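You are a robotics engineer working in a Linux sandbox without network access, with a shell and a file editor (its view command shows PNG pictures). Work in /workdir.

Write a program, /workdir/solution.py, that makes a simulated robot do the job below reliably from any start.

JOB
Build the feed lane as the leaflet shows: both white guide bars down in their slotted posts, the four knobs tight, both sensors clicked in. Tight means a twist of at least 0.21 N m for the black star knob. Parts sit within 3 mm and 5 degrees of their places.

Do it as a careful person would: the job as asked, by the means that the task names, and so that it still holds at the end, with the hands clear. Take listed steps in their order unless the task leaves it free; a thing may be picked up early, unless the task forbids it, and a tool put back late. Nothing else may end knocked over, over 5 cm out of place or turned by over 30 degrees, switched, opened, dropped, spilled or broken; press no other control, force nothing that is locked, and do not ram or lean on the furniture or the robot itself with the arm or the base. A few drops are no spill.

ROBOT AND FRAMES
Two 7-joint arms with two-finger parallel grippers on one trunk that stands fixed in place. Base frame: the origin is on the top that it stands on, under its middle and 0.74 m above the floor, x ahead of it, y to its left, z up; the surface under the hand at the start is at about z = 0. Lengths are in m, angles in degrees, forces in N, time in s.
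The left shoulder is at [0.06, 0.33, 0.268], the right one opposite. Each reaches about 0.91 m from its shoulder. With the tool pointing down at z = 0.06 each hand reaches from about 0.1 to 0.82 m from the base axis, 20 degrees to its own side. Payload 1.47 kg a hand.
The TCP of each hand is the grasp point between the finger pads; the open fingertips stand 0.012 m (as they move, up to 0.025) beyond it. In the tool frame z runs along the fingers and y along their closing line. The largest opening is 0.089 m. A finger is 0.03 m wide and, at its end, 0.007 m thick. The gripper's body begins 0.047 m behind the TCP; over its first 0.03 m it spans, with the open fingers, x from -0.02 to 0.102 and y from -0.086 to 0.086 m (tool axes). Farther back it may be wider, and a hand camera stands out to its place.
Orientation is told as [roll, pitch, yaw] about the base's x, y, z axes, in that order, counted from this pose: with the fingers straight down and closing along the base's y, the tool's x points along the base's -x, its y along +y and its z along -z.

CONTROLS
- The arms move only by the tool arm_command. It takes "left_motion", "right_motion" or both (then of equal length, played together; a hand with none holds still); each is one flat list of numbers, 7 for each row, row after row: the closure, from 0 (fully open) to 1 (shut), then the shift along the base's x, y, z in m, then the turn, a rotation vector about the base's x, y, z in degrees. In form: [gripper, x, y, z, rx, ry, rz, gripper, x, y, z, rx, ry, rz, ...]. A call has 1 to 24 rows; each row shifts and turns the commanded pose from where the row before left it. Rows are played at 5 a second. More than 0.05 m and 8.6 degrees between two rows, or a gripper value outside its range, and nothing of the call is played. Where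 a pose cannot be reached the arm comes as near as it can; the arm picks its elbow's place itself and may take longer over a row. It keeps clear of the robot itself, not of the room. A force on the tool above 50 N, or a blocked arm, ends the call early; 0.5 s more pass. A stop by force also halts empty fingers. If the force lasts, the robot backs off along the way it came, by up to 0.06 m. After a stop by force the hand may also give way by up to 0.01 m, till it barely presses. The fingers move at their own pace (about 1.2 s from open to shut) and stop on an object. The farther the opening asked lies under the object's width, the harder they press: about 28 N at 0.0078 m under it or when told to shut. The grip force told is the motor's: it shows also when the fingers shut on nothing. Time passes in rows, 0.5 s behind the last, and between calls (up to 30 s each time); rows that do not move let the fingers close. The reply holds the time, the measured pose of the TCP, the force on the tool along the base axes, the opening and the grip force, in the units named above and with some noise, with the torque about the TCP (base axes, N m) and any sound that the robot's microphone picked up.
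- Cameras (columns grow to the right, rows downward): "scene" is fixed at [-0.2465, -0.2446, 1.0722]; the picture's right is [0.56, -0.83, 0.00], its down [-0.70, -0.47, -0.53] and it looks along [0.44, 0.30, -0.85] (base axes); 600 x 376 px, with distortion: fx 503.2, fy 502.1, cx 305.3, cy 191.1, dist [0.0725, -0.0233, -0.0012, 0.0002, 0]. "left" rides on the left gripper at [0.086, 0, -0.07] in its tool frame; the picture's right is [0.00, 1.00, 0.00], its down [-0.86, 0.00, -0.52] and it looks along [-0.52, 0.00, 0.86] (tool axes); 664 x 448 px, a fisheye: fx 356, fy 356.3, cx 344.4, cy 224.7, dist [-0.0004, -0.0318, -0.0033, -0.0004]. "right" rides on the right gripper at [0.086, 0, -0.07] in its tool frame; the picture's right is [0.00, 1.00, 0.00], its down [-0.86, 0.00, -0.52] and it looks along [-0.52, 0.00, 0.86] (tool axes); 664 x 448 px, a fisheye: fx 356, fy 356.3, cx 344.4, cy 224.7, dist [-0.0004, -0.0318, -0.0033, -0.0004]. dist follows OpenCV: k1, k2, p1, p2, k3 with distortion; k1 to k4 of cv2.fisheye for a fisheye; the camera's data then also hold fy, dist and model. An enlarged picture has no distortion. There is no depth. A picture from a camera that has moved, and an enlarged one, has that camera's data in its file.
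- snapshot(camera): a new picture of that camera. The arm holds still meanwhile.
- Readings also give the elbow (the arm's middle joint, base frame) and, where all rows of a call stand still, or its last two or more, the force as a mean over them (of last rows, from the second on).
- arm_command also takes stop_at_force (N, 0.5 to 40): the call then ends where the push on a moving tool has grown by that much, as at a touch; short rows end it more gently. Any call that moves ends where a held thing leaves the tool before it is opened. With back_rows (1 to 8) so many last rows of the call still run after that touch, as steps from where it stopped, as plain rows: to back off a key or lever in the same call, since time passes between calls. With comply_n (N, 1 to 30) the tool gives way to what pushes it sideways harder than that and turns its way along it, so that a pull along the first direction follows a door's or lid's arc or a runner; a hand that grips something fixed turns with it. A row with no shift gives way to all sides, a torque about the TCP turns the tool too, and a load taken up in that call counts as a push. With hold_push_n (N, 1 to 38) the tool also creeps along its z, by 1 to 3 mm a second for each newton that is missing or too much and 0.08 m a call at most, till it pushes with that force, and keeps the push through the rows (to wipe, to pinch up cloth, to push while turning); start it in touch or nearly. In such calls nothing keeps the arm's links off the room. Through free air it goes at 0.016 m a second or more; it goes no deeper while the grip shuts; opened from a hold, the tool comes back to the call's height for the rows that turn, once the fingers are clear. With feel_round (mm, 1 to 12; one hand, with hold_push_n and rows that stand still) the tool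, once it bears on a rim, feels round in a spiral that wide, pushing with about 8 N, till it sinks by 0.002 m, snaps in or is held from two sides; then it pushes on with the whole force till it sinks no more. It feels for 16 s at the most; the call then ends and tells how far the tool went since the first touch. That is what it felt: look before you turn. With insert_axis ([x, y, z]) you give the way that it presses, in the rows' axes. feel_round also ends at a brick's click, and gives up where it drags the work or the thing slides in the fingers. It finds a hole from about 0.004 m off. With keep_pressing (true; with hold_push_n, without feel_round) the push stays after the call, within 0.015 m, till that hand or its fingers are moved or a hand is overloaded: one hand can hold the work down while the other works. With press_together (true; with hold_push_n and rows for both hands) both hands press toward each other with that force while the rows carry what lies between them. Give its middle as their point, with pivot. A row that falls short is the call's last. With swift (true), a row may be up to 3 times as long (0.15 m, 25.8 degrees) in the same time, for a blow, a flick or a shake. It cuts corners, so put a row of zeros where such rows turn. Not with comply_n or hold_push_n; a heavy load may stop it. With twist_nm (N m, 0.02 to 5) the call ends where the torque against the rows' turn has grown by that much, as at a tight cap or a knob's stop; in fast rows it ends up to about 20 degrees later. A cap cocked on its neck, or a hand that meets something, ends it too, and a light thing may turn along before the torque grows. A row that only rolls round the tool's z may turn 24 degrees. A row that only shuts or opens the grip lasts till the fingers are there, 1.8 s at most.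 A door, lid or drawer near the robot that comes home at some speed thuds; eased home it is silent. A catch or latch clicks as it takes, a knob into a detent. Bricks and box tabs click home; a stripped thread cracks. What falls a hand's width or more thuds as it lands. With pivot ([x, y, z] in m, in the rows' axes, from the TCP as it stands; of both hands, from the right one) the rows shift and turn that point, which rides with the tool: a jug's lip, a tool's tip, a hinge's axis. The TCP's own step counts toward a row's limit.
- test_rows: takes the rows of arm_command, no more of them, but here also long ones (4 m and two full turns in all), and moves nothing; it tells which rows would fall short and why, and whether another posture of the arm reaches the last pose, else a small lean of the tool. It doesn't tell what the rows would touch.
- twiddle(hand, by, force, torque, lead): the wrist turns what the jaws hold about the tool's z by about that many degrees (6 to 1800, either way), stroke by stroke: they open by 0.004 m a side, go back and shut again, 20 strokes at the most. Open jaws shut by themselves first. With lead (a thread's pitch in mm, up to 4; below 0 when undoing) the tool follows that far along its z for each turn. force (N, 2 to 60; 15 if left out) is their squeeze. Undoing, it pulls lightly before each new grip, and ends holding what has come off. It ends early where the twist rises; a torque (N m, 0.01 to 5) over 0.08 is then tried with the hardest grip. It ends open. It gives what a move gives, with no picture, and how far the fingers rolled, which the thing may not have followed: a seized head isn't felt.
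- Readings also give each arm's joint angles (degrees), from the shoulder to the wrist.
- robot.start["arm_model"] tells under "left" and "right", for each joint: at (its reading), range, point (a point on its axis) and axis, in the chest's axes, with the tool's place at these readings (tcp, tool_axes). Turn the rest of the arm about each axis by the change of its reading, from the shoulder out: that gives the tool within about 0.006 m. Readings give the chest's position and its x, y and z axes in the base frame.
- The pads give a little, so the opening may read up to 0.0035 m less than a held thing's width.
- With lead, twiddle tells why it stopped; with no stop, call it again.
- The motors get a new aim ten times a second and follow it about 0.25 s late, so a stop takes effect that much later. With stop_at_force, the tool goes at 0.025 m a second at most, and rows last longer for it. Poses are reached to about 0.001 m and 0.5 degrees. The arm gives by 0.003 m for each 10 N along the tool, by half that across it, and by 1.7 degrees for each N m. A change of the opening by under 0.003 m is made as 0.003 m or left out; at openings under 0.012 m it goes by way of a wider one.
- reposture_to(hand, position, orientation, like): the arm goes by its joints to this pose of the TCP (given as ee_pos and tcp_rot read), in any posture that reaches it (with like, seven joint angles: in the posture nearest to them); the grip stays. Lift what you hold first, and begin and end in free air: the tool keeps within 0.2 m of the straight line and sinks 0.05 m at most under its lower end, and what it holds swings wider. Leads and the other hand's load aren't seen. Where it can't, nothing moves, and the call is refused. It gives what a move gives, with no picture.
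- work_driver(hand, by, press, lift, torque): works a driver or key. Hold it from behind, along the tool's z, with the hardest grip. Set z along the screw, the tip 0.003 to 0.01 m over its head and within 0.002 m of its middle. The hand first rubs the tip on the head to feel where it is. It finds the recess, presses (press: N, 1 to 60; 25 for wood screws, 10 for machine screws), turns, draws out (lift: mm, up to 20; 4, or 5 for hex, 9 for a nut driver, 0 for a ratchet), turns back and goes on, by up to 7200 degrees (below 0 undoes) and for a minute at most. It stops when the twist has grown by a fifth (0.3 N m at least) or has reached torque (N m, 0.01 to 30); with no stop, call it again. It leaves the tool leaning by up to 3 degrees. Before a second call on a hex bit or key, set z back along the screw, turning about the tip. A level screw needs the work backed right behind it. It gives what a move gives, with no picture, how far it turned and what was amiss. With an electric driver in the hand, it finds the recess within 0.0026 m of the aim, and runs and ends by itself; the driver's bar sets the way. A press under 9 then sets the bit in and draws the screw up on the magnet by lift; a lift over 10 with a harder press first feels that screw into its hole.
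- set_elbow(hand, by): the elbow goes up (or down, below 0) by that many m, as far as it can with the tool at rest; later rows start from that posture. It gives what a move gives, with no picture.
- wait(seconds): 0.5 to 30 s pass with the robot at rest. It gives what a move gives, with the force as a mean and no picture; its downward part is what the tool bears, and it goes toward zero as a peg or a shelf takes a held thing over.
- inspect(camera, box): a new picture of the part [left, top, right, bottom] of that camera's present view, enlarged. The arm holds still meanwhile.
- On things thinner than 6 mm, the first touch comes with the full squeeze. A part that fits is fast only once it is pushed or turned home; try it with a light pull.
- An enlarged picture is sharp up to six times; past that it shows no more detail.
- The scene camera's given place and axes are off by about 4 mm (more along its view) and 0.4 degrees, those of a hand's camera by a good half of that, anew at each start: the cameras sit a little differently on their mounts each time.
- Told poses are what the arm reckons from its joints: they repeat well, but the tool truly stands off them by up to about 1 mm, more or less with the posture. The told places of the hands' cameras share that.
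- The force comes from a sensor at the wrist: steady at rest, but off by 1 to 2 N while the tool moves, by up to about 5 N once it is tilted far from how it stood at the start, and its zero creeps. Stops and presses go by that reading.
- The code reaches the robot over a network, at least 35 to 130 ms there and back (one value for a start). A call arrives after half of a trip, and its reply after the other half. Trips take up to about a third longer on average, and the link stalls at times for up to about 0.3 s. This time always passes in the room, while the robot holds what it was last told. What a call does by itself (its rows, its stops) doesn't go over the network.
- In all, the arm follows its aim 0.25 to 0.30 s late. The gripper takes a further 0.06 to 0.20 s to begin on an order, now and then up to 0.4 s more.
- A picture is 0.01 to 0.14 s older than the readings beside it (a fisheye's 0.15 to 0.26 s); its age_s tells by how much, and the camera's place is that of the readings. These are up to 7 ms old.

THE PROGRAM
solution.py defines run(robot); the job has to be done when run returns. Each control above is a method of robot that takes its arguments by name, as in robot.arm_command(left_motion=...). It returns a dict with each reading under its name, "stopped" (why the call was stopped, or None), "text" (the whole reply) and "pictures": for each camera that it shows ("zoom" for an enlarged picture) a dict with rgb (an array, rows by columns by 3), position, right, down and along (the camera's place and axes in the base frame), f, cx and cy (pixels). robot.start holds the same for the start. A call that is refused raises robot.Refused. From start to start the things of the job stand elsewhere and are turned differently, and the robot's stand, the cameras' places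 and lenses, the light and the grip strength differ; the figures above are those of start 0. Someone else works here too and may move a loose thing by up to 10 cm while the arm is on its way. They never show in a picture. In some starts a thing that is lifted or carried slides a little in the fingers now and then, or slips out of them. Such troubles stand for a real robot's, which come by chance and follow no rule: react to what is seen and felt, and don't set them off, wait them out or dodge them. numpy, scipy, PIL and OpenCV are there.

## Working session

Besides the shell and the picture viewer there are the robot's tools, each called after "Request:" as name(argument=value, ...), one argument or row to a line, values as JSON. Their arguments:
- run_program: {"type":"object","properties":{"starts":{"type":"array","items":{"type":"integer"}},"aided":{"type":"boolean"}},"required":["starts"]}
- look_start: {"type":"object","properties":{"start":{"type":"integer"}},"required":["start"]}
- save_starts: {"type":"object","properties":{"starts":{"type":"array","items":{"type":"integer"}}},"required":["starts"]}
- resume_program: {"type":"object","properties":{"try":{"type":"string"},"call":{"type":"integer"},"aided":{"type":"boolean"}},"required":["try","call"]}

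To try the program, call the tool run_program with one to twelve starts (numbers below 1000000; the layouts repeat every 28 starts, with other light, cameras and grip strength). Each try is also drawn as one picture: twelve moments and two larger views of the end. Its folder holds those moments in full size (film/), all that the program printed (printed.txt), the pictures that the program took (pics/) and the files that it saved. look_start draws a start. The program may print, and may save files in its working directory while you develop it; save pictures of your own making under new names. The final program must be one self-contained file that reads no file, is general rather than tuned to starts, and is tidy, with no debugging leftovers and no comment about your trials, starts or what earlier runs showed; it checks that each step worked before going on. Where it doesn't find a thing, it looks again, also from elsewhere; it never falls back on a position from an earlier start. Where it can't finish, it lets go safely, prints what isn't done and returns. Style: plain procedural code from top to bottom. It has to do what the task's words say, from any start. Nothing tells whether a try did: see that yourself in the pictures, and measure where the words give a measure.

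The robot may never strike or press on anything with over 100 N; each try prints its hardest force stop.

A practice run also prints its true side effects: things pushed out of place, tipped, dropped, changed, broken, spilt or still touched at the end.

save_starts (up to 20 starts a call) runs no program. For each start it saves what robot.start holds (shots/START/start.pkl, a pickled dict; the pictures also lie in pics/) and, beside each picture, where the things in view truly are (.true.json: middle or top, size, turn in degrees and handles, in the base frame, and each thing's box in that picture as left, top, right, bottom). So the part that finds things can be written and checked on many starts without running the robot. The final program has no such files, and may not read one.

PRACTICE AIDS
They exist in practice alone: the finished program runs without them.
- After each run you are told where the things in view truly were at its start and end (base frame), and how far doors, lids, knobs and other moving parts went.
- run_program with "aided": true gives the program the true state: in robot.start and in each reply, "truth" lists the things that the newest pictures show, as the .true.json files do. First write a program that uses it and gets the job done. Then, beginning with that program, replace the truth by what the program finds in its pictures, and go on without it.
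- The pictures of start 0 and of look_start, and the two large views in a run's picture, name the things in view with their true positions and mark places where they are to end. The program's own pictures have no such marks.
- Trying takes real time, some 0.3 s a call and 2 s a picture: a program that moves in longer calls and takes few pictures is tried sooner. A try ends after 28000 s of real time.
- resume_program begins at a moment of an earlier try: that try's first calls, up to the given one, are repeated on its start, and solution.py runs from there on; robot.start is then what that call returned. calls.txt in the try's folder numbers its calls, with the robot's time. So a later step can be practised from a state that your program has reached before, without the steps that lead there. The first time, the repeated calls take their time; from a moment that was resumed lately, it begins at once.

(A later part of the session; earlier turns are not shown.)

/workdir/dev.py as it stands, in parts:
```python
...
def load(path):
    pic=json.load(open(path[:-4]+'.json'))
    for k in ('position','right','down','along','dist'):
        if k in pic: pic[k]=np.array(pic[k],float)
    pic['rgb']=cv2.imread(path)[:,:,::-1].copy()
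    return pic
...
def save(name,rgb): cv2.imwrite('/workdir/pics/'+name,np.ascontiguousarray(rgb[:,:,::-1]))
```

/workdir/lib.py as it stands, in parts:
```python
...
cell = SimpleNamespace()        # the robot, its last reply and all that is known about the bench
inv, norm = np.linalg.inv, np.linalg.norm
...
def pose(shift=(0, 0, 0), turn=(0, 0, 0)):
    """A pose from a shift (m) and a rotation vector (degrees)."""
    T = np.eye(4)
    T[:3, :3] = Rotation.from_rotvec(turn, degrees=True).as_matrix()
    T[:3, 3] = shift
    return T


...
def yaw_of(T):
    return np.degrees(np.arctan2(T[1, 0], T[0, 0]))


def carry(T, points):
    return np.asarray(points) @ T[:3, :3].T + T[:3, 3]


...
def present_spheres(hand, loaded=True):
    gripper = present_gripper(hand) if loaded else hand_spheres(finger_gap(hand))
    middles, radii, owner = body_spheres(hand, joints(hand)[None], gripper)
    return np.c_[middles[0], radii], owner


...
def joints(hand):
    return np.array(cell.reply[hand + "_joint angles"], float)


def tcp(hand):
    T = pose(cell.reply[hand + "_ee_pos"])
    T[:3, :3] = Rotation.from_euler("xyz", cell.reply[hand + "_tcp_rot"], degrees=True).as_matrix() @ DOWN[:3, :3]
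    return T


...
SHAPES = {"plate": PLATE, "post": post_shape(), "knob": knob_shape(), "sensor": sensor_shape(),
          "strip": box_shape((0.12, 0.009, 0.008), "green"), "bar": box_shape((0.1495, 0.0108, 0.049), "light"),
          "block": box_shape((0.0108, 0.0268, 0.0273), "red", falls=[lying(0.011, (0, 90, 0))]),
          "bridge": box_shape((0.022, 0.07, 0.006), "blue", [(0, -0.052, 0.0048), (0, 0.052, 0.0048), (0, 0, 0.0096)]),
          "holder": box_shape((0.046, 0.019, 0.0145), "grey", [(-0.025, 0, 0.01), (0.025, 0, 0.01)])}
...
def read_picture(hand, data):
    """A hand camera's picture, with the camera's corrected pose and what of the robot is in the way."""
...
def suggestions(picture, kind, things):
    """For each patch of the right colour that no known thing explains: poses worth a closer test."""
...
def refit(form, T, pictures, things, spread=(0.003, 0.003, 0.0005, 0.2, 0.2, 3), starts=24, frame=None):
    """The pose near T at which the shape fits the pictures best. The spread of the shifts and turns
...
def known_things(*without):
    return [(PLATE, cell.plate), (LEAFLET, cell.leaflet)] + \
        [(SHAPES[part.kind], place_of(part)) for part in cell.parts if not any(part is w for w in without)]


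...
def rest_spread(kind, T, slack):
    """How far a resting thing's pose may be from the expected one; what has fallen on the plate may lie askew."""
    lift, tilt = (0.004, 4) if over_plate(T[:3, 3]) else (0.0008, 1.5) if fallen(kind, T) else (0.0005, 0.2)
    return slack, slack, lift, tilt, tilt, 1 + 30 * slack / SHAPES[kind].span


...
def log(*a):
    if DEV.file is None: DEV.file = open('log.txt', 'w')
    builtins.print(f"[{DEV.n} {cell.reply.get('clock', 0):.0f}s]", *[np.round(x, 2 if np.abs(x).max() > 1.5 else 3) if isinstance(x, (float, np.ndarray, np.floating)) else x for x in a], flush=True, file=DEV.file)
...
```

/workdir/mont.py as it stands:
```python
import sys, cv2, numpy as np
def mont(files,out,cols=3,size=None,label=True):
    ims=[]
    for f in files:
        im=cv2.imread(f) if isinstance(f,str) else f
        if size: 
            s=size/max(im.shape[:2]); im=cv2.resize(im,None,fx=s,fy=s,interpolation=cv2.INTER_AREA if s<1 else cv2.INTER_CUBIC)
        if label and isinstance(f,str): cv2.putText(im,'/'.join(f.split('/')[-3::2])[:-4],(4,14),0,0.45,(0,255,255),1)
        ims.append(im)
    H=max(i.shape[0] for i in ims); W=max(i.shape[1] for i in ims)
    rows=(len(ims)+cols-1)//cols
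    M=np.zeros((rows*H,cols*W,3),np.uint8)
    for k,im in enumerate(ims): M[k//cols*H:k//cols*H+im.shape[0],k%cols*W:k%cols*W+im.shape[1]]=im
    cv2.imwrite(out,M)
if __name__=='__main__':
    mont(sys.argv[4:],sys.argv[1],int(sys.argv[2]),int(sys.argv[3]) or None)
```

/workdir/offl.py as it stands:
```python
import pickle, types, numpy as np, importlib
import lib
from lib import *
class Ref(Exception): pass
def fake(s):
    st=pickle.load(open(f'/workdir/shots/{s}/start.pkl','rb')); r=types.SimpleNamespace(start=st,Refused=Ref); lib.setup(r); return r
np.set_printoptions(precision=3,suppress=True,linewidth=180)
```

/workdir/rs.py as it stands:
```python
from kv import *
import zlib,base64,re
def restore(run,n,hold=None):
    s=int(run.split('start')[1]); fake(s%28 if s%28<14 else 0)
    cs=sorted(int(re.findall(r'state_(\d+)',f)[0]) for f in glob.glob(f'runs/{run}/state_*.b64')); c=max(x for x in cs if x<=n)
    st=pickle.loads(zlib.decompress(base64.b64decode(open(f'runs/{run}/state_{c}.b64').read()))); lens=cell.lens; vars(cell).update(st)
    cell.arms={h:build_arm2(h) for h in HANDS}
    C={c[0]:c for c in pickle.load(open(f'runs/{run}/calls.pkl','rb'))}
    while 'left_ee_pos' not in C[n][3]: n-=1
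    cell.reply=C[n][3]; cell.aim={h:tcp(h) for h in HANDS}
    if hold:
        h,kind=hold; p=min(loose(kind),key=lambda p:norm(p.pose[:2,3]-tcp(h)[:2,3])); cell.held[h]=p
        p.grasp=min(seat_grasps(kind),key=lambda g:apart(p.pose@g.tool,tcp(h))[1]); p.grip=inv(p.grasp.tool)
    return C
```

```bash
cd /workdir; python3 - <<'E'
from PIL import Image
fs=['379_left','385_left','386_zoom','390_zoom']
ims=[Image.open(f'runs/030_start54/pics/{f}.png').convert('RGB') for f in fs]
W=Image.new('RGB',(1330,900))
for i,im in enumerate(ims):
    im.thumbnail((664,448)); W.paste(im,((i%2)*665,(i//2)*450))
W.save('pics/m1.png')
E
cat devp.py | head -40
```

```text
from offl import *
import dev, json, os
NOM=np.eye(4); NOM[:3,0]=(0,1,0); NOM[:3,1]=(-0.8572,0,-0.515); NOM[:3,2]=(-0.515,0,0.8572); NOM[:3,3]=(0.0866,0,-0.0698)
def fpic(path,hand='right',gap=0.0888,robot=False):
    d=dev.load(path); p=lib.read_picture(hand,d)
    if not robot:
        tool=p.pose@inv(NOM); g=hand_spheres(gap); p.spheres=np.c_[carry(tool,g[:,:3]),g[:,3]]
    return p
def draw(p,items,things=(),scale=1,gain=1.0):
    im=cv2.resize(np.clip(p.rgb*gain,0,255).astype(np.uint8),None,fx=scale,fy=scale,interpolation=cv2.INTER_CUBIC)
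    for form,T in items:
        pts,_=visible_edges(p,form,T,things)
        for u,v in (project(p,carry(T,pts))+0.5)*scale-0.5:
            cv2.circle(im,(int(round(u*16)),int(round(v*16))),8,(0,255,255),-1,cv2.LINE_AA,4)
    return im
def yaw_of(T): return np.degrees(np.arctan2(T[1,0],T[0,0]))
def data(run):
    d=pickle.load(open(f'/workdir/runs/{run}/data.pkl','rb'))
    for p in d['pics']:
        p.rgb=p.rgb.astype(np.float32); p.fingers=[(FINGER,T) for T in p.fingers]
    return d
from mont import mont
def show(ims,name='m1.png',cols=3,size=None): mont([np.ascontiguousarray(np.clip(i,0,255).astype(np.uint8)[:,:,::-1]) for i in ims],'/workdir/pics/'+name,cols,size)
RUNS={s:('012' if s in (0,6) else '013')+f'_start{s}' for s in range(14)}
def vis_idx(picture,form,T,things=()):
    eye=picture.pose[:3,3]; pts=pts_of(picture,form,T); px=project(picture,carry(T,pts))
    keep=((px>4)&(px<np.array(picture.rgb.shape[1::-1])-5)).all(axis=1); pl=carry(T,pts[keep])
    keep[keep]=~(behind_spheres(pl,eye,picture.spheres)|hidden(pl,eye,[(form,T),*things,*picture.fingers])); return keep
def pts_of(picture,form,T):
    e=form.edges; return e[:,:3]+e[:,6:7]*unit(np.cross(e[:,3:6],carry(inv(T),picture.pose[:3,3])-e[:,:3]))
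def lin(make,dims,names,picture,place,v,spread,width,things=()):
    """normal equations rows for own values and dims"""
    form=make(dims); T=place(v,picture); k=vis_idx(picture,form,T,things)
    if k.sum()<5: return None
    P=pts_of(picture,form,T)[k]; px=project(picture,carry(T,P)); tg=project(picture,carry(T,P+form.edges[k,3:6]))-px; n=unit(tg)@[[0,1],[-1,0]]
    g=norm(carry(T,P)-picture.pose[:3,3],axis=1)/picture.f[0]
    J=[((project(picture,carry(place(v+d,picture),P))-px)*n).sum(1)*100*g for d in 0.01*np.diag(spread)]
    for nm in names:
        f2=make({**dims,nm:dims[nm]+1e-6})
        if len(f2.edges)!=len(form.edges): f2=make({**dims,nm:dims[nm]-1e-6}); sg=-1
```

View /workdir/pics/m1.png

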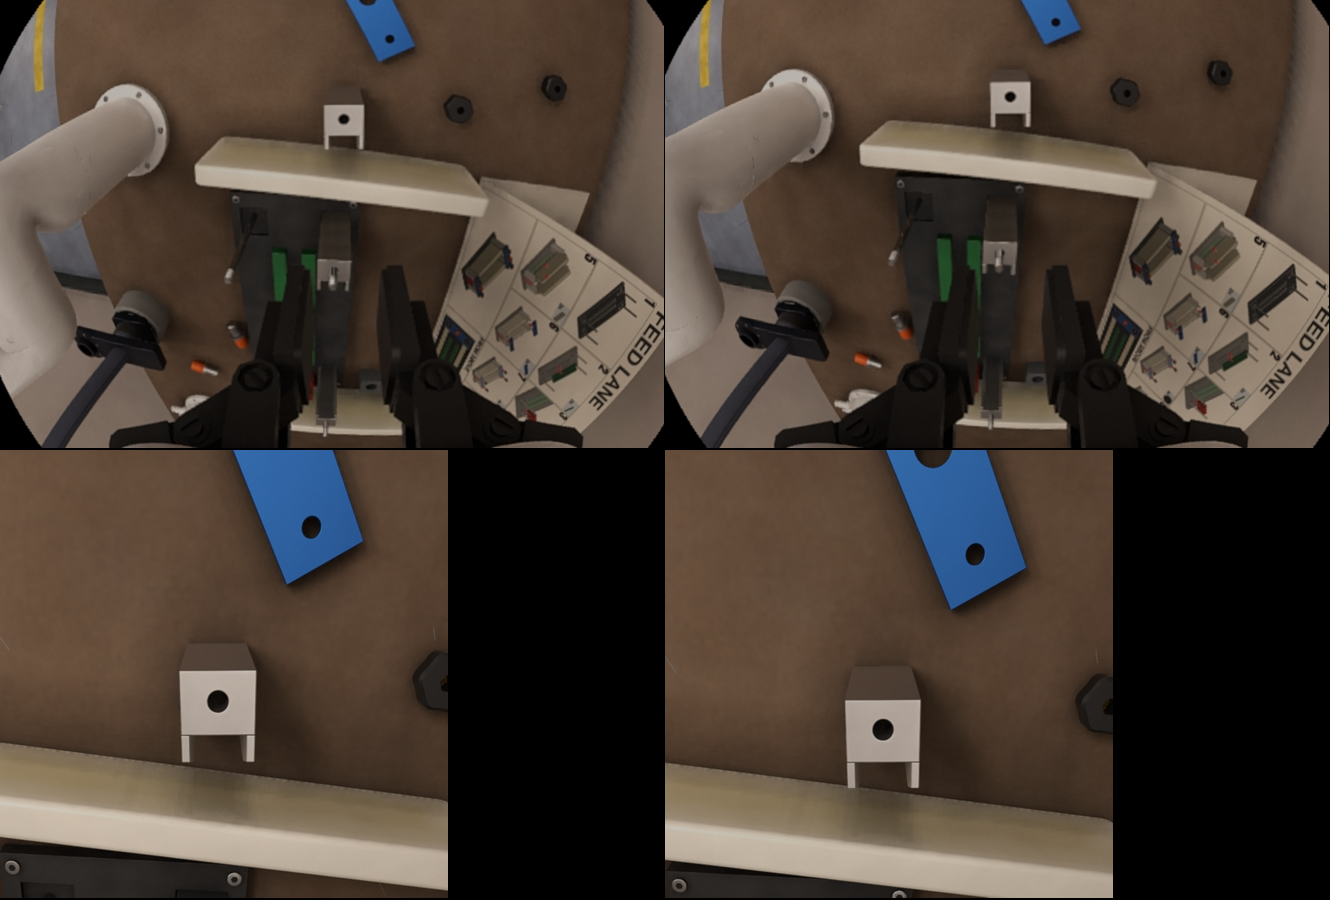

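```bash
cd /workdir; cat offl.py | head -40; cat dev.py | head -30; cat >> rs.py <<'E'
def pic_at(run,C,n):
    """the picture of call n (snapshot/inspect), as the program read it"""
    fs=sorted(glob.glob(f'runs/{run}/pics/*.png')); shots=[c for c in sorted(C) if C[c][1] in ('snapshot','inspect')]
    txt=open(f'runs/{run}/calls.txt').read()
    m=n
    while 'left_ee_pos' not in C[m][3]: m-=1
    cell.reply=C[m][3]
    fs=[f for f in fs if int(os.path.basename(f).split('_')[0])>0]
    fs.sort(key=lambda f:int(os.path.basename(f).split('_')[0]))
    f=fs[len(fs)-len(shots)+shots.index(n)] if len(fs)>=len(shots) else None
    return read_picture(C[n][2]['camera'],dev.load(f)),f
E
ls runs/030_start54/pics/*.png | wc -l; python3 - <<'E'
import pickle
c=pickle.load(open('/workdir/runs/030_start54/calls.pkl','rb'))
print(sum(x[1] in('snapshot','inspect') for x in c))
E
tail -25 runs/030_start54/calls.txt | cut -c1-150; ls runs/030_start54/pics | head -8
```

```text
import pickle, types, numpy as np, importlib
import lib
from lib import *
class Ref(Exception): pass
def fake(s):
    st=pickle.load(open(f'/workdir/shots/{s}/start.pkl','rb')); r=types.SimpleNamespace(start=st,Refused=Ref); lib.setup(r); return r
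np.set_printoptions(precision=3,suppress=True,linewidth=180)
import numpy as np, cv2, json, pickle, glob, os
def load(path):
    pic=json.load(open(path[:-4]+'.json'))
    for k in ('position','right','down','along','dist'):
        if k in pic: pic[k]=np.array(pic[k],float)
    pic['rgb']=cv2.imread(path)[:,:,::-1].copy()
    return pic
def proj(pic,P):
    P=np.asarray(P,float)-pic['position']
    x,y,z=P@pic['right'],P@pic['down'],P@pic['along']
    if pic.get('model')=='fisheye':
        r=np.hypot(x,y)+1e-12; t=np.arctan2(r,z); k=pic['dist']
        s=t*(1+k[0]*t**2+k[1]*t**4+k[2]*t**6+k[3]*t**8)/r
        s=np.where(t>1.25,1e5,s)
        return np.stack([pic['cx']+pic['f']*x*s,pic['cy']+pic['fy']*y*s],-1)
    z=np.where(z<1e-3,1e-3,z)
    x,y=x/z,y/z
    if pic.get('model')=='radial':
        k=pic['dist']; r2=np.minimum(x*x+y*y,1.0); s=1+k[0]*r2+k[1]*r2*r2+k[4]*r2**3
        x,y=x*s+2*k[2]*x*y+k[3]*(r2+2*x*x),y*s+k[2]*(r2+2*y*y)+2*k[3]*x*y
    return np.stack([pic['cx']+pic['f']*x,pic['cy']+pic.get('fy',pic['f'])*y],-1)
def ray(pic,uv):
    uv=np.asarray(uv,float)
    x=(uv[...,0]-pic['cx'])/pic['f']; y=(uv[...,1]-pic['cy'])/pic.get('fy',pic['f'])
    if pic.get('model')=='fisheye':
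        k=pic['dist']; d=np.hypot(x,y)+1e-12; t=d.copy()
        for _ in range(12): t=d/(1+k[0]*t**2+k[1]*t**4+k[2]*t**6+k[3]*t**8)
        v=np.stack([x/d*np.sin(t),y/d*np.sin(t),np.cos(t)],-1)
    elif pic.get('model')=='radial':
        k=pic['dist']; x0,y0=x,y
91
88
328 509.1 s arm_command
329 510.1 s arm_command
330 511.6 s arm_command
331 513.2 s arm_command
332 514.7 s arm_command
333 516.1 s arm_command
334 517.4 s reposture_to
335 518.3 s arm_command
336 518.3 s snapshot
337 520.4 s reposture_to
338 521.3 s arm_command
339 521.4 s snapshot
340 523.6 s reposture_to
341 524.4 s arm_command
342 524.5 s snapshot
343 524.6 s inspect
344 526.7 s reposture_to
345 527.5 s arm_command
346 527.6 s snapshot
347 527.7 s inspect
348 530.3 s reposture_to
349 531.1 s arm_command
350 534.1 s reposture_to
351 537.1 s reposture_to
352 538.0 s arm_command
000_left.json
000_left.png
000_right.json
000_right.png
000_scene.json
000_scene.png
003_left.json
003_left.png
```

```bash
cd /workdir; cat > t80.py <<'E'
from rs import *
run='030_start54'
C=restore(run,333)
print([(p.kind,np.round(p.pose[:3,3],3)) for p in cell.parts if p.kind in('post','bar')],cell.lost.keys(),cell.lost_at)
for n in (336,339,342,346):
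    p,f=pic_at(run,C,n); z=pic_at(run,C,n+1)[0] if n>340 else None
    print(n,f)
    things=known_things()
    for found in suggestions(p,'post',things):
        print(' patch')
        for score,T in found:
            fit=refit(SHAPES['post'],T,[z or p],things,rest_spread('post',T,0.002+0.003*p.pose[2,3]),12)
            print('  ',round(score,2),T[:3,3],round(yaw_of(T)),round(T[2,2],1),'->',fit.pose[:3,3],round(yaw_of(fit.pose),1),round(fit.support,2),fit.doubt[:2]*1000)
    if n==346:
        cv2.imwrite('pics/m1.png',np.hstack([p.colours[0]['light']*255*p.colours[1], p.colours[1]*255]).astype(np.uint8))
E
OMP_NUM_THREADS=1 python3 t80.py
```

```text
[('bar', array([0.345, 0.297, 0.049])), ('post', array([0.338, 0.209, 0.064])), ('bar', array([ 0.348, -0.188,  0.049])), ('post', array([ 0.233, -0.109,  0.064])), ('post', array([ 0.337, -0.109,  0.064]))] dict_keys(['post']) [0.053 0.311]
336 runs/030_start54/pics/379_left.png
 patch
   0.45 [0.594 0.306 0.052] 174 1.0 -> [0.594 0.305 0.053] 175.4 0.13 [0.979 0.593]
   0.45 [0.594 0.306 0.052] -6 1.0 -> [0.593 0.305 0.053] -4.8 0.09 [1.553 0.647]
 patch
   0.68 [0.339 0.37  0.052] 6 1.0 -> [0.341 0.364 0.053] 4.0 0.24 [0.415 0.426]
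   0.71 [0.337 0.373 0.052] 96 1.0 -> [0.337 0.373 0.052] 94.4 0.36 [0.336 0.369]
   0.68 [0.339 0.37  0.052] -174 1.0 -> [0.335 0.363 0.053] -174.8 0.27 [0.387 0.411]
   0.71 [0.337 0.373 0.052] -84 1.0 -> [0.337 0.372 0.052] -85.0 0.2 [0.386 0.763]
339 runs/030_start54/pics/382_left.png
 patch
   0.61 [0.339 0.365 0.052] 6 1.0 -> [0.34  0.371 0.052] 4.7 0.24 [0.384 0.361]
   0.68 [0.338 0.362 0.052] 96 1.0 -> [0.338 0.361 0.052] 94.4 0.37 [0.298 0.332]
   0.61 [0.339 0.365 0.052] -174 1.0 -> [0.334 0.364 0.052] -175.1 0.18 [0.381 0.42 ]
   0.68 [0.338 0.362 0.052] -84 1.0 -> [0.338 0.361 0.052] -86.0 0.67 [0.279 0.231]
342 runs/030_start54/pics/385_left.png
 patch
   0.74 [0.335 0.371 0.052] 0 1.0 -> [0.335 0.363 0.052] 3.9 0.26 [0.147 0.099]
   0.77 [0.337 0.371 0.052] 90 1.0 -> [0.338 0.372 0.052] 93.5 0.31 [0.158 0.105]
   0.74 [0.335 0.371 0.052] 180 1.0 -> [0.334 0.37  0.053] -176.4 0.14 [0.2   0.229]
   0.77 [0.337 0.371 0.052] -90 1.0 -> [0.338 0.371 0.052] -86.3 0.17 [0.192 0.219]
346 runs/030_start54/pics/389_left.png
 patch
   0.68 [0.339 0.367 0.052] 6 1.0 -> [0.341 0.363 0.052] 3.8 0.29 [0.13  0.116]
   0.68 [0.337 0.373 0.052] 96 1.0 -> [0.338 0.373 0.052] 94.1 0.31 [0.16  0.116]
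   0.68 [0.339 0.367 0.052] -174 1.0 -> [0.341 0.363 0.052] -176.2 0.23 [0.142 0.118]
   0.68 [0.337 0.373 0.052] -84 1.0 -> [0.337 0.374 0.052] -85.9 0.13 [0.203 0.214]
```

```bash
cd /workdir; cat pl.sh; for d in runs/028_* runs/030_* runs/026_* runs/027_*; do r=$(basename $d); [ -f $d/log.txt ] || continue; echo "$r: $(grep -E 'plan |relay |left the tool>|slipped' $d/log.txt | awk '/plan |relay /{k=$4} /left the tool>/{printf "%s:%s(%s) ", substr($1,2),k,substr($3,2,4)} /slipped/{printf "%s:%s(S) ", substr($1,2),k}')"; done
```

```text
#!/bin/bash
f=runs/$1/log.txt; [ -f $f ] || f=runs/$1/printed.txt
grep -v -E '^(left|right)_|^le?$|^chest|checkpoint' $f | sed -E 's/np.float64//g; s/clock: [0-9.]*//; s/; the commanded pose is now the measured one//g; s/\(\{"(left|right) joints.*//; s/  */ /g; s/\[ /[/g; s/ \]/]/g; s/([0-9])\. /\1 /g; s/([ [-])0\./\1./g; s/it sank and bears again, or is held from two sides/held/' | cut -c1-${W:-170}
028_start29: 
028_start31: 
028_start36: 
028_start37: 
028_start38: 
028_start39: 
028_start45: 
028_start51: 
028_start53: 
028_start56: 
028_start63: 
028_start69: 
030_start33: 
030_start42: 
030_start46: 483:post(S) 
030_start48: 223:block(S) 
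030_start50: 
030_start52: 
030_start54: 
030_start64: 
030_start65: 379:post(S) 
030_start72: 
030_start84: 
030_start97: 
027_start4: 
027_start9: 
```

```bash
cd /workdir; ./pl.sh 030_start65 | awk -F'[][ ]' '$2>=170' | cut -c1-200 | head -70
```

```text
[173 251s] in hand [-.657 .017 .019] [-.177 -.018 .088] [.643 .657] [.635 .685 .62]
[176 254s] in hand [.044 -.034 -.085] [-.102 -.055 .001] [.673 .675] [.673 .682 .652]
[178 258s] set down [.117 .59 1.026]
[181 263s] plan block right [.445 -.04 .027] 0 .0 .0
[186 268s] locate block [.477 .158 -.187] [-.015 -.032 -.437] .748 [.814 .682] [.193 .384 .879]
[188 271s] locate block [-1.012 -.128 1.188] [-.031 .218 .392] .594 [.629 .529] [.054 .119 .236]
[192 278s] grip 22.0 [-.213 -.482 .429] [-.23 -.21 .07]
[193 278s] locate block [.839 .402 -.443] [-.171 .026 -.863] .644 [.637 .614] [.178 .231 .287]
[200 286s] in hand [-.05 -.05 6.89] [-.184 -.956 .036] [.36 .621] [.547 .721 .664]
[200 286s] base [-.124 .135 .534] [.114 .103 -.019] .581 [.101 .073 .161]
[202 290s] sank 3.78 [.1 -.1 -.5]
[203 291s] pressed 5 [-.36 -.19 .09] 
[203 291s] at [-.009 .085 .279]
[208 295s] base [-.351 -.08 -.187] [.083 .043 -.094] .616 [.109 .05 .318]
[208 295s] seat block [.525 .199 .625] [-.292 -.337 -.368] .621 [.228 .07 .417]
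[208 295s] plan post right [.515 -.359 .052] 0 .013 .298
[212 311s] locate post [-1.093 -.515 -.481] [-.051 0 .452] .741 [.884 .716] [.313 .174 .689]
[214 314s] locate post [.606 .17 -.17] [-.101 -.244 .166] .553 [.687 .475] [.101 .049 .219]
[218 321s] grip 33.9 [.807 .042 .28] [-.27 -.17 .28]
[226 330s] in hand [.661 .207 -.72] [.265 -.339 -.035] [.639 .639] [.678 .624 .706]
[226 330s] base [-.259 -.266 -.007] [.015 0 .034] .618 [.21 .274 .409]
[230 343s] sank .237 [.1 .7 -2.4]
[231 344s] pressed 5 [-1.37 -.91 2.9] 
[231 344s] at [.3 .622 .137]
[236 349s] base [.004 .012 -.184] [.031 .01 -.062] .587 [.051 .119 .281]
[236 349s] seat post [-.047 .489 -1.019] [.162 -.041 -.029] .499 [.059 .17 .352]
[236 349s] plan post right [.388 -.305 .052] 1 .03 .0
[240 354s] locate post [-2.1 -.59 -.31] [-.066 -.017 -.426] .702 [.865 .681] [.319 .188 .7]
[242 357s] locate post [.561 -.081 .001] [-.015 -.12 -.01] .572 [.638 .536] [.098 .048 .213]
[246 364s] grip 33.9 [-.093 .164 .034] [-.44 -.27 .53]
[253 372s] in hand [.248 .187 -.412] [-.106 -.052 -.183] [.588 .589] [.605 .569 .656]
[253 372s] base [-.148 -.224 .386] [.017 .012 -.03] .609 [.195 .278 .458]
[257 385s] sank -.423 [0 .1 -2.3]
[258 386s] pressed 5 [-1.5 -1 2.45] 
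[258 386s] at [.51 .659 -.423]
[263 391s] base [-.239 .379 -.48] [-.009 .087 -.028] .558 [.052 .117 .275]
[263 391s] seat post [.557 .581 -.037] [.508 -.076 -.008] .625 [.055 .156 .333]
[263 391s] plan post left [.282 .51 .053] 3 .016 2.54
[269 401s] locate post [.506 -.594 -.436] [.012 -.009 1.29] .56 [.728 .507] [.373 .162 .707]
[271 404s] locate post [-.796 -.233 .26] [.01 .041 -.191] .444 [.666 .321] [.139 .062 .253]
[275 411s] grip 33.9 [.191 -.108 .723] [.3 -.82 .41]
[277 412s] <arm_command stopped: stopped in row 5 (left hand): the held thing left the tool>
[277 414s] SHORT [-35 -34.5 -3.8 155.7 -2.5 58.7 145.3] [.04 -.74 -108.7] [.4 -.1 -.1] {'stopped in row 5 (left hand)': 'the held thing left the tool'}
[277 414s] Trouble: stopped in row 5 (left hand): the held thing left the tool.
[287 426s] new post [.279 .514 .052] .747 .538
[300 442s] new post [.279 .514 .052] .741 .406
[304 445s] sure post [.279 .515 .052] [.001 0 1.] .742 .596
[304 445s] plan post left [.279 .515 .052] 3 .058 2.51
[309 455s] locate post [.538 -.058 -.187] [.016 .093 -.143] .685 [.772 .696] [.354 .174 .725]
[311 457s] locate post [.294 .313 -.088] [.059 -.213 -.038] .585 [.733 .512] [.107 .049 .226]
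[315 464s] grip 33.9 [.112 -.137 -.095] [.4 -.26 .32]
[323 474s] in hand [.656 -.165 -.837] [-.091 -.389 .024] [.596 .595] [.606 .634 .548]
[323 474s] base [-.19 .115 .038] [-.004 .03 .036] .564 [.2 .272 .42]
[325 480s] sank 116.98 [.4 -.1 -2.3]
[326 481s] pressed 5 [-.57 .49 2.24] 
[326 481s] at [.48 -.02 116.98]
[327 491s] pressed 10 {'feel_round': 4} [.26 .33 -.27] {'l went since the first touch': [-.0013, .0002, -.083]}
[327 491s] at [-1.12 .08 34.08]
[328 492s] pressed 5 [.51 -.13 -2.54] 
[328 492s] at [-.92 .38 29.98]
[329 511s] pressed 10 {'feel_round': 4} [.63 -.14 3.77] {'l went since the first touch': [.0012, .0005, -.0008]}
[329 511s] at [.781 .18 -.517]
[334 516s] base [.041 .177 .204] [-0 .125 .118] .484 [.051 .148 .306]
[334 516s] seat post [-.437 -.24 -.515] [-.175 -.039 -.036] .686 [.054 .17 .323]
[334 516s] plan post left [.516 .537 .052] 2 .028 .0
[339 523s] locate post [.131 -.68 -.747] [-.002 .041 .173] .738 [.834 .729] [.342 .173 .719]
[341 525s] locate post [.967 .656 -.119] [.003 -.187 -.09] .572 [.725 .488] [.107 .051 .228]
[345 532s] grip 33.9 [-.137 -.485 -.11] [.31 .45 .46]
[348 536s] <reposture_to stopped: stopped (left hand): the held thing left the tool>
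[348 536s] <heard thud >
```

```bash
cd /workdir; ./pl.sh 030_start65 | awk -F'[][ ]' '$2>=348' | cut -c1-200 | head -50; cat > slips.py <<'E'
import sys,glob,re,os
for pat in sys.argv[1:]:
    for d in sorted(glob.glob(f'runs/{pat}_start*')):
        if not os.path.exists(d+'/log.txt'): continue
        k=None; out=[]; last=-9; picks=0
        for l in open(d+'/log.txt'):
            m=re.match(r'\[(\d+) \d+s\]\s+(.*)',l)
            if not m: continue
            n,t=int(m[1]),m[2]
            if t.startswith(('plan ','relay ')): k=t.split()[1]
            if t.startswith('grip'): picks+=1
            if ('left the tool' in t or 'slipped' in t) and n-last>3:
                out.append(f"{n}:{k}/{'trav' if 'reposture' in t else 'seat' if 'seat' in t else 'row' if 'row' in t else 'x'}"); last=n
        print(os.path.basename(d),picks,' '.join(out))
E
python3 slips.py 02[4-9] 030
```

```text
[348 536s] <reposture_to stopped: stopped (left hand): the held thing left the tool>
[348 536s] <heard thud >
[348 539s] Trouble: stopped (left hand): the held thing left the tool.
[353 544s] new post [.488 .388 .052] .734 .743
[357 546s] sure post [.488 .387 .052] [.001 -.001 1.] .734 .729
[357 546s] plan post left [.488 .387 .052] 2 .087 .0
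[362 555s] locate post [.33 .347 .105] [.031 -.03 .099] .546 [.656 .524] [.367 .16 .695]
[364 557s] locate post [-1.337 -.127 .014] [-.033 .039 .097] .458 [.643 .351] [.138 .059 .251]
[368 564s] grip 33.9 [-.338 -.007 -.736] [.31 -.78 .37]
[375 572s] in hand [.215 .306 -.442] [.364 .033 -.133] [.381 .382] [.576 .257 .73]
[375 572s] base [-.346 .295 -.107] [.025 .002 .236] .64 [.165 .254 .449]
[379 581s] slipped over the seat
[384 585s] base [-.389 .274 -1.084] [-.007 .012 .223] .383 [.103 .152 .433]
[384 585s] seat post [.28 -.02 4.67] [-.16 .09 1.66] .389 [.059 .194 .472]
[384 585s] Trouble: the post does not sit right.
[386 588s] plan post right [.337 .209 .068] 2 .189 .0
[393 598s] locate post [-1.15 -.408 -.682] [1.074 .542 1.014] .635 [.841 .601] [.667 .191 .792]
[395 600s] locate post [1.433 -.268 .504] [-1.81 -.26 .28] .377 [.609 .27] [.184 .055 .272]
[399 607s] grip 33.9 [-.357 .664 .504] [-.4 .07 .16]
[401 609s] <arm_command stopped: stopped in row 5 (right hand): the held thing left the tool>
[401 610s] SHORT [63.6 29.3 -1 81.9 .7 69.6 149.8] [.83 -2.66 -91.69] [-.3 -.1 -.2] {'topped in row 5 (right hand)': 'the held thing left the tool'}
[401 610s] Trouble: stopped in row 5 (right hand): the held thing left the tool.
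[658 975s] Stopped: no further post is to be seen.
[663 982s] Not fitted: 1 of 4 posts, 2 of 2 bars, 2 of 2 bridges, 4 of 4 knobs, 2 of 2 sensors.
[663 982s] end 1181 s real 126 s cpu
024_start0 15 415:knob/row
024_start11 15 
024_start13 9 
024_start3 18 
024_start5 15 
024_start8 23 
025_start20 20 
025_start21 17 
025_start22 25 270:post/row 431:post/row 591:bridge/row 861:sensor/row
025_start23 2 
025_start24 21 
025_start25 15 345:block/x 370:block/row 492:post/row
025_start26 28 100:strip/row 300:post/row 563:knob/row 670:knob/row
025_start27 20 406:bridge/row
025_start34 19 
025_start35 22 130:strip/row 491:bridge/row
025_start41 19 
025_start44 21 
027_start4 0 
027_start9 0 
028_start29 21 
028_start31 20 
028_start36 19 
028_start37 24 213:post/row 235:post/row 554:bridge/trav
028_start38 19 
028_start39 17 
028_start45 20 701:sensor/row
028_start51 20 565:knob/trav
028_start53 19 
028_start56 23 
028_start63 24 552:knob/row 760:knob/row
028_start69 17 
029_start0 0 
030_start33 20 241:block/row 471:bridge/row
030_start42 22 
030_start46 19 174:block/row 198:block/trav 405:post/row 483:post/seat 501:bar/trav 613:knob/row 664:sensor/trav
030_start48 26 222:block/row 617:knob/row 859:sensor/row
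030_start50 18 
030_start52 21 
030_start54 8 293:post/row 331:post/row
030_start64 18 
030_start65 11 277:post/row 348:post/trav 379:post/seat 401:post/row
030_start72 22 314:post/row
030_start84 22 
030_start97 4 
```

```bash
cd /workdir; ./pl.sh 030_start46 | awk -F'[][ ]' '$2>=470' | cut -c1-200 | grep -v -E 'pressed|  at| base | in hand' | head -90; ls runs/030_start46/film
```

```text
[472 761s] grip 33.9 [-.465 -.028 -.301] [-.21 -1.5 .17]
[483 778s] slipped over the seat
[486 779s] seat post [-.67 -1.24 2.3] [.37 .15 2.31] .473 [.054 .172 .478]
[486 779s] plan bar right [.349 -.504 .049] 1 15.01 1.69
[491 797s] locate bar [.497 -.06 .407] [.151 .005 -.161] .644 [.279 .825] [.46 .2 .774]
[493 801s] locate bar [-.009 -.811 .878] [.027 .177 .092] .839 [.992 .918] [.1 .17 .213]
[497 808s] grip 22.1 [.302 .555 -.974] [.14 -.5 .31]
[501 814s] <reposture_to stopped: stopped (right hand): the held thing left the tool>
[501 814s] <heard thud >
[501 815s] Trouble: stopped (right hand): the held thing left the tool.
[518 833s] plan bar left [.354 -.001 .049] 1 .322 .0
[523 844s] locate bar [-.34 -2.08 -.57] [.004 .073 -.234] .79 [.679 .881] [.248 .195 .633]
[525 846s] locate bar [-.014 .147 .697] [-.015 .193 -.001] .811 [.982 .896] [.1 .171 .306]
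[529 853s] grip 22.1 [.729 -.678 .714] [-.26 -1.64 .93]
[539 868s] bar lever .01 [.01 .02 -.01] [0 -.6 -7.]
[541 874s] sank -.139 [-.1 -1.8 -6.2] [-.02 -.03 -.01]
[546 879s] seat bar [-.04 .55 2.35] [.263 -.03 .195] .773 [.634 .914 .587]
[569 912s] new bar [.35 -.444 .065] .708 .783
[573 915s] sure bar [.352 -.442 .072] [-.121 -.086 .989] .813 .658
[573 915s] relay sensor right [.201 -.635 .013] [.445 -.084 .027] 1.0 35.06 1.73
[578 939s] locate sensor [-.559 .835 .117] [-.091 .025 -.377] .472 [.396 .695] [.58 .596 .99]
[580 942s] locate sensor [.367 1.045 .724] [.822 -.228 .453] .504 [.473 .707] [.089 .081 .572]
[584 949s] grip 20.8 [.59 -.391 .322] [-.1 .48 -.51]
[597 967s] set down [-.197 -.391 .808]
[600 972s] relay knob right [.328 -.599 .012] [.25 .036 .012] 1.0 .002 2.1
[605 990s] locate knob [1.178 .172 -.126] [-.009 -.002 .] .447 [.429 .473] [.357 .27 .946]
[607 992s] locate knob [-.405 -.742 1.415] [.013 -.026 .] .592 [.59 .609] [.143 .084 .254]
[611 999s] grip 30.4 [-.194 -.59 -.255] [.4 .57 .05]
[613 1000s] <arm_command stopped: stopped in row 11 (right hand): the held thing left the tool>
[613 1000s] <heard thud >
[613 1003s] SHORT [-40.8 -16.6 -4.1 134.7 -1.3 61.8 -14.1] [-.621 .382 -.43] [.1 .5 -.6] {'heard': 'thud', 'opped in row 11 (right hand)': 'the held thing left the tool'}
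[613 1003s] Trouble: stopped in row 11 (right hand): the held thing left the tool.
[618 1008s] new knob [.329 -.601 .012] .831 .359
[622 1010s] sure knob [.328 -.601 .012] [-0 -.001 1.] .842 .62
[622 1010s] relay knob right [.328 -.601 .012] [.25 .036 .012] 1.0 .037 2.11
[626 1029s] locate knob [-.469 .107 .069] [.011 .002 .] .382 [.378 .385] [.289 .37 .948]
[628 1031s] locate knob [.917 -.802 .592] [.05 -.015 -.] .61 [.615 .622] [.081 .138 .25]
[632 1038s] grip 32.0 [.109 .138 -.028] [.06 .33 -.09]
[646 1057s] set down [-.02 .219 .529]
[649 1062s] relay sensor right [.401 -.559 .013] [.13 -.159 .013] -.0 30.0 3.27
[654 1080s] locate sensor [-.038 -.608 .178] [-2.08 3.01 -.26] .416 [.437 .458] [.839 .432 .926]
[656 1082s] locate sensor [-.443 .479 .381] [.883 -1.263 .222] .4 [.332 .477] [.417 .052 .198]
[660 1089s] grip 25.9 [-.033 .82 .096] [.3 .36 -.56]
[664 1096s] <reposture_to stopped: stopped (right hand): the held thing left the tool>
[664 1096s] <heard thud >
[664 1098s] Trouble: stopped (right hand): the held thing left the tool.
[669 1104s] new sensor [.101 -.122 .013] .834 .219
[673 1109s] sure sensor [.103 -.117 .013] [-.116 -.993 -.] 1.072 .325
[673 1109s] Trouble: no bar can be reached.
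[675 1112s] Trouble: no bar can be reached.
[677 1115s] Trouble: no bar can be reached.
[679 1118s] Trouble: no bar can be reached.
[681 1121s] Trouble: no bar can be reached.
[683 1124s] Trouble: no bar can be reached.
[685 1127s] Trouble: no bar can be reached.
[687 1130s] Trouble: no bar can be reached.
[689 1133s] Trouble: no bar can be reached.
[691 1136s] Trouble: no bar can be reached.
[693 1139s] Stopped: not every bar could be fitted.
[698 1149s] Not fitted: 1 of 2 bars, 2 of 2 bridges, 4 of 4 knobs, 2 of 2 sensors.
[698 1149s] end 1391 s real 172 s cpu
00_0s.png
01_40s.png
02_77s.png
03_130s.png
04_183s.png
05_260s.png
06_366s.png
07_518s.png
08_696s.png
09_857s.png
10_1004s.png
11_1149s.png
```

```bash
cd /workdir; W=330 ./pl.sh 030_start97 | awk -F'[][ ]' '$2>=170' | grep -v -E 'pressed|  at| base | in hand' | head -40
```

```text
[172 227s] seat block [.084 .369 .623] [.074 .142 .093] .645 [.233 .068 .413]
[172 227s] ahead sensor [.171 -.318 .013]
[172 227s] relay sensor left [.171 -.318 .013] [.445 -.194 .013] .0 22.27 6.75
[180 258s] locate sensor [.258 -.168 -.057] [-.767 .666 -.101] .345 [.263 .571] [.717 .518 .98]
[182 260s] locate sensor [1.332 .181 .841] [-3.74 3.26 .5] .587 [.538 .685] [.203 .112 .275]
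[182 260s] Trouble: there is no room round the sensor.
[186 266s] ahead sensor [.171 -.319 .014]
[186 266s] relay sensor left [.171 -.319 .014] [.445 -.194 .013] .0 22.27 7.07
[190 288s] locate sensor [-.129 .027 -.03] [-2.67 2.44 1.13] .461 [.366 .698] [.509 .501 .971]
[192 290s] locate sensor [.09 .113 -.894] [2.49 -2.25 -.94] .586 [.534 .675] [.207 .109 .255]
[196 298s] grip 25.9 [.941 -.831 .165] [-.69 -.02 1.4]
[198 301s] SHORT [61.8 28.9 18.5 99.6 7.3 34.8 74.4] [4.05 -.25 -74.2] [-.2 .3 .4] {'oached as far as the arm can': 'row 7 (row 7: the arm would meet the other arm; short by .018 m and .0 degrees)'}
[198 301s] Trouble: the arm fell short of its aim.
[201 304s] SHORT [61.9 28.9 18.5 99.7 7.3 34.8 74.4] [0 0 -75.63] [0 0 .3] {'oached as far as the arm can': 'row 1 (row 1: the arm would meet the other arm; short by .009 m and .0 degrees)'}
[201 304s] Trouble: the arm fell short of its aim.
[204 307s] SHORT [61.9 28.9 18.5 99.7 7.3 34.8 74.4] [0 0 -75.63] [-.3 .1 .1] {'oached as far as the arm can': 'row 1 (row 1: the arm would meet the other arm; short by .009 m and .0 degrees)'}
[204 307s] Trouble: the arm fell short of its aim.
[207 310s] SHORT [61.9 28.9 18.5 99.7 7.3 34.8 74.4] [0 0 -75.63] [-.1 .2 .3] {'oached as far as the arm can': 'row 1 (row 1: the arm would meet the other arm; short by .009 m and .0 degrees)'}
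[207 310s] Trouble: the arm fell short of its aim.
[210 312s] SHORT [61.9 28.9 18.5 99.6 7.3 34.9 74.5] [0 0 -74.73] [-.2 .5 .1] {'oached as far as the arm can': 'row 1 (row 1: the arm would meet the other arm; short by .009 m and .0 degrees)'}
[210 312s] Trouble: the arm fell short of its aim.
[213 315s] SHORT [61.9 28.9 18.5 99.6 7.3 34.9 74.5] [0 0 -74.73] [-.1 .3 .] {'oached as far as the arm can': 'row 1 (row 1: the arm would meet the other arm; short by .009 m and .0 degrees)'}
[213 315s] Trouble: the arm fell short of its aim.
[213 315s] Stopped: the hands could not be made free.
[223 334s] Not fitted: 4 of 4 posts, 2 of 2 bars, 2 of 2 bridges, 4 of 4 knobs, 2 of 2 sensors.
[223 334s] end 450 s real 65 s cpu
```

```bash
cd /workdir; cat > t81.py <<'E'
from rs import *
run='030_start97'
C=restore(run,198,hold=('left','sensor'))
print(joints('left'),joints('right'),tcp('left')[:3,3],tcp('left')[:3,2],cell.reply['left_tcp_rot'])
L,lo=present_spheres('left',False); R,ro=present_spheres('right')
d=norm(L[:,None,:3]-R[None,:,:3],axis=2)-L[:,None,3]-R[None,:,3]
for k in np.argsort(d.ravel())[:8]:
    i,j=np.unravel_index(k,d.shape); print(round(d[i,j],4),lo[i],L[i],carry(inv(tcp('left')),L[i,:3]),ro[j],R[j])
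for n in range(186,199): print(n,C[n][1],{k:(v if not k.endswith('motion') else len(v)//7) for k,v in C[n][2].items() if k not in('like','orientation','position')},C[n][3].get('left_ee_pos'),C[n][3].get('right_joint angles'))
E
OMP_NUM_THREADS=1 python3 t81.py; cp runs/030_start46/film/11_1149s.png pics/m2.png; python3 - <<'E'
from PIL import Image
a=Image.open('/workdir/runs/030_start97/film/11_334s.png') if __import__('os').path.exists('/workdir/runs/030_start97/film/11_334s.png') else None
import glob
fs=sorted(glob.glob('/workdir/runs/030_start97/film/*'))[-2:-1]+['/workdir/runs/030_start46/film/11_1149s.png']
ims=[Image.open(f).convert('RGB') for f in fs]; print(fs,[i.size for i in ims])
W=Image.new('RGB',(sum(i.size[0] for i in ims),ims[0].size[1])); x=0
for i in ims: W.paste(i,(x,0)); x+=i.size[0]
W.save('/workdir/pics/m1.png')
E
```

```text
[61.8 28.9 18.5 99.6  7.3 34.8 74.4] [  89.8  -40.1   -0.2   45.1    0.8   45.1 -153. ] [ 0.165 -0.313  0.15 ] [-0.149 -0.349 -0.925] [20.2, -9.6, -178.7]
0.0256 7 [ 0.144 -0.277  0.253  0.025] [-0.037  0.    -0.105] 0 [ 0.06  -0.33   0.268  0.05 ]
0.027 7 [ 0.144 -0.277  0.253  0.025] [-0.037  0.    -0.105] 0 [ 0.06  -0.33   0.231  0.05 ]
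0.0312 7 [ 0.15  -0.305  0.127  0.004] [-0.011 -0.016  0.021] 0 [ 0.077 -0.33   0.08   0.055]
0.0317 7 [ 0.15  -0.305  0.127  0.004] [-0.011 -0.016  0.021] 0 [ 0.06  -0.33   0.119  0.058]
0.0326 7 [ 0.153 -0.336  0.138  0.004] [-0.011  0.017  0.021] 0 [ 0.06  -0.33   0.119  0.058]
0.0328 7 [ 0.157 -0.336  0.145  0.007] [-0.008  0.02   0.013] 0 [ 0.06  -0.33   0.158  0.058]
0.0328 7 [ 0.158 -0.334  0.153  0.007] [-0.008  0.02   0.005] 0 [ 0.06  -0.33   0.158  0.058]
0.0329 7 [ 0.153 -0.336  0.138  0.004] [-0.011  0.017  0.021] 0 [ 0.06  -0.33   0.158  0.058]
186 arm_command {'right_motion': 4} [0.1869, -0.2826, 0.2218] [89.8, -40.1, -0.2, 45.1, 0.8, 45.1, -153.0]
187 reposture_to {'hand': 'left'} [0.1789, -0.298, 0.2222] [89.8, -40.1, -0.2, 45.1, 0.8, 45.1, -153.0]
188 test_rows {'left_motion': 7} None None
189 arm_command {'left_motion': 1} [0.179, -0.2977, 0.222] [89.8, -40.1, -0.2, 45.1, 0.8, 45.1, -153.0]
190 snapshot {'camera': 'left'} None None
191 arm_command {'left_motion': 7} [0.1816, -0.2964, 0.0947] [89.8, -40.1, -0.2, 45.1, 0.8, 45.1, -153.0]
192 inspect {'camera': 'left', 'box': [254, 127, 398, 271]} None None
193 arm_command {'left_motion': 7, 'stop_at_force': 5} [0.1787, -0.2972, 0.0709] [89.8, -40.1, -0.2, 45.1, 0.8, 45.1, -153.0]
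194 arm_command {'left_motion': 10, 'stop_at_force': 5} [0.1724, -0.3122, 0.0338] [89.8, -40.1, -0.2, 45.1, 0.8, 45.1, -153.0]
195 arm_command {'left_motion': 1} [0.1726, -0.3117, 0.033] [89.8, -40.1, -0.2, 45.1, 0.8, 45.1, -153.0]
196 arm_command {'left_motion': 2} [0.1727, -0.3117, 0.033] [89.8, -40.1, -0.2, 45.1, 0.8, 45.1, -153.0]
197 arm_command {'left_motion': 3} [0.1719, -0.3116, 0.0429] [89.8, -40.1, -0.2, 45.1, 0.8, 45.1, -153.0]
198 arm_command {'left_motion': 11} [0.1654, -0.3127, 0.1497] [89.8, -40.1, -0.2, 45.1, 0.8, 45.1, -153.0]
['/workdir/runs/030_start97/film/10_287s.png', '/workdir/runs/030_start46/film/11_1149s.png'] [(640, 400), (640, 400)]
```

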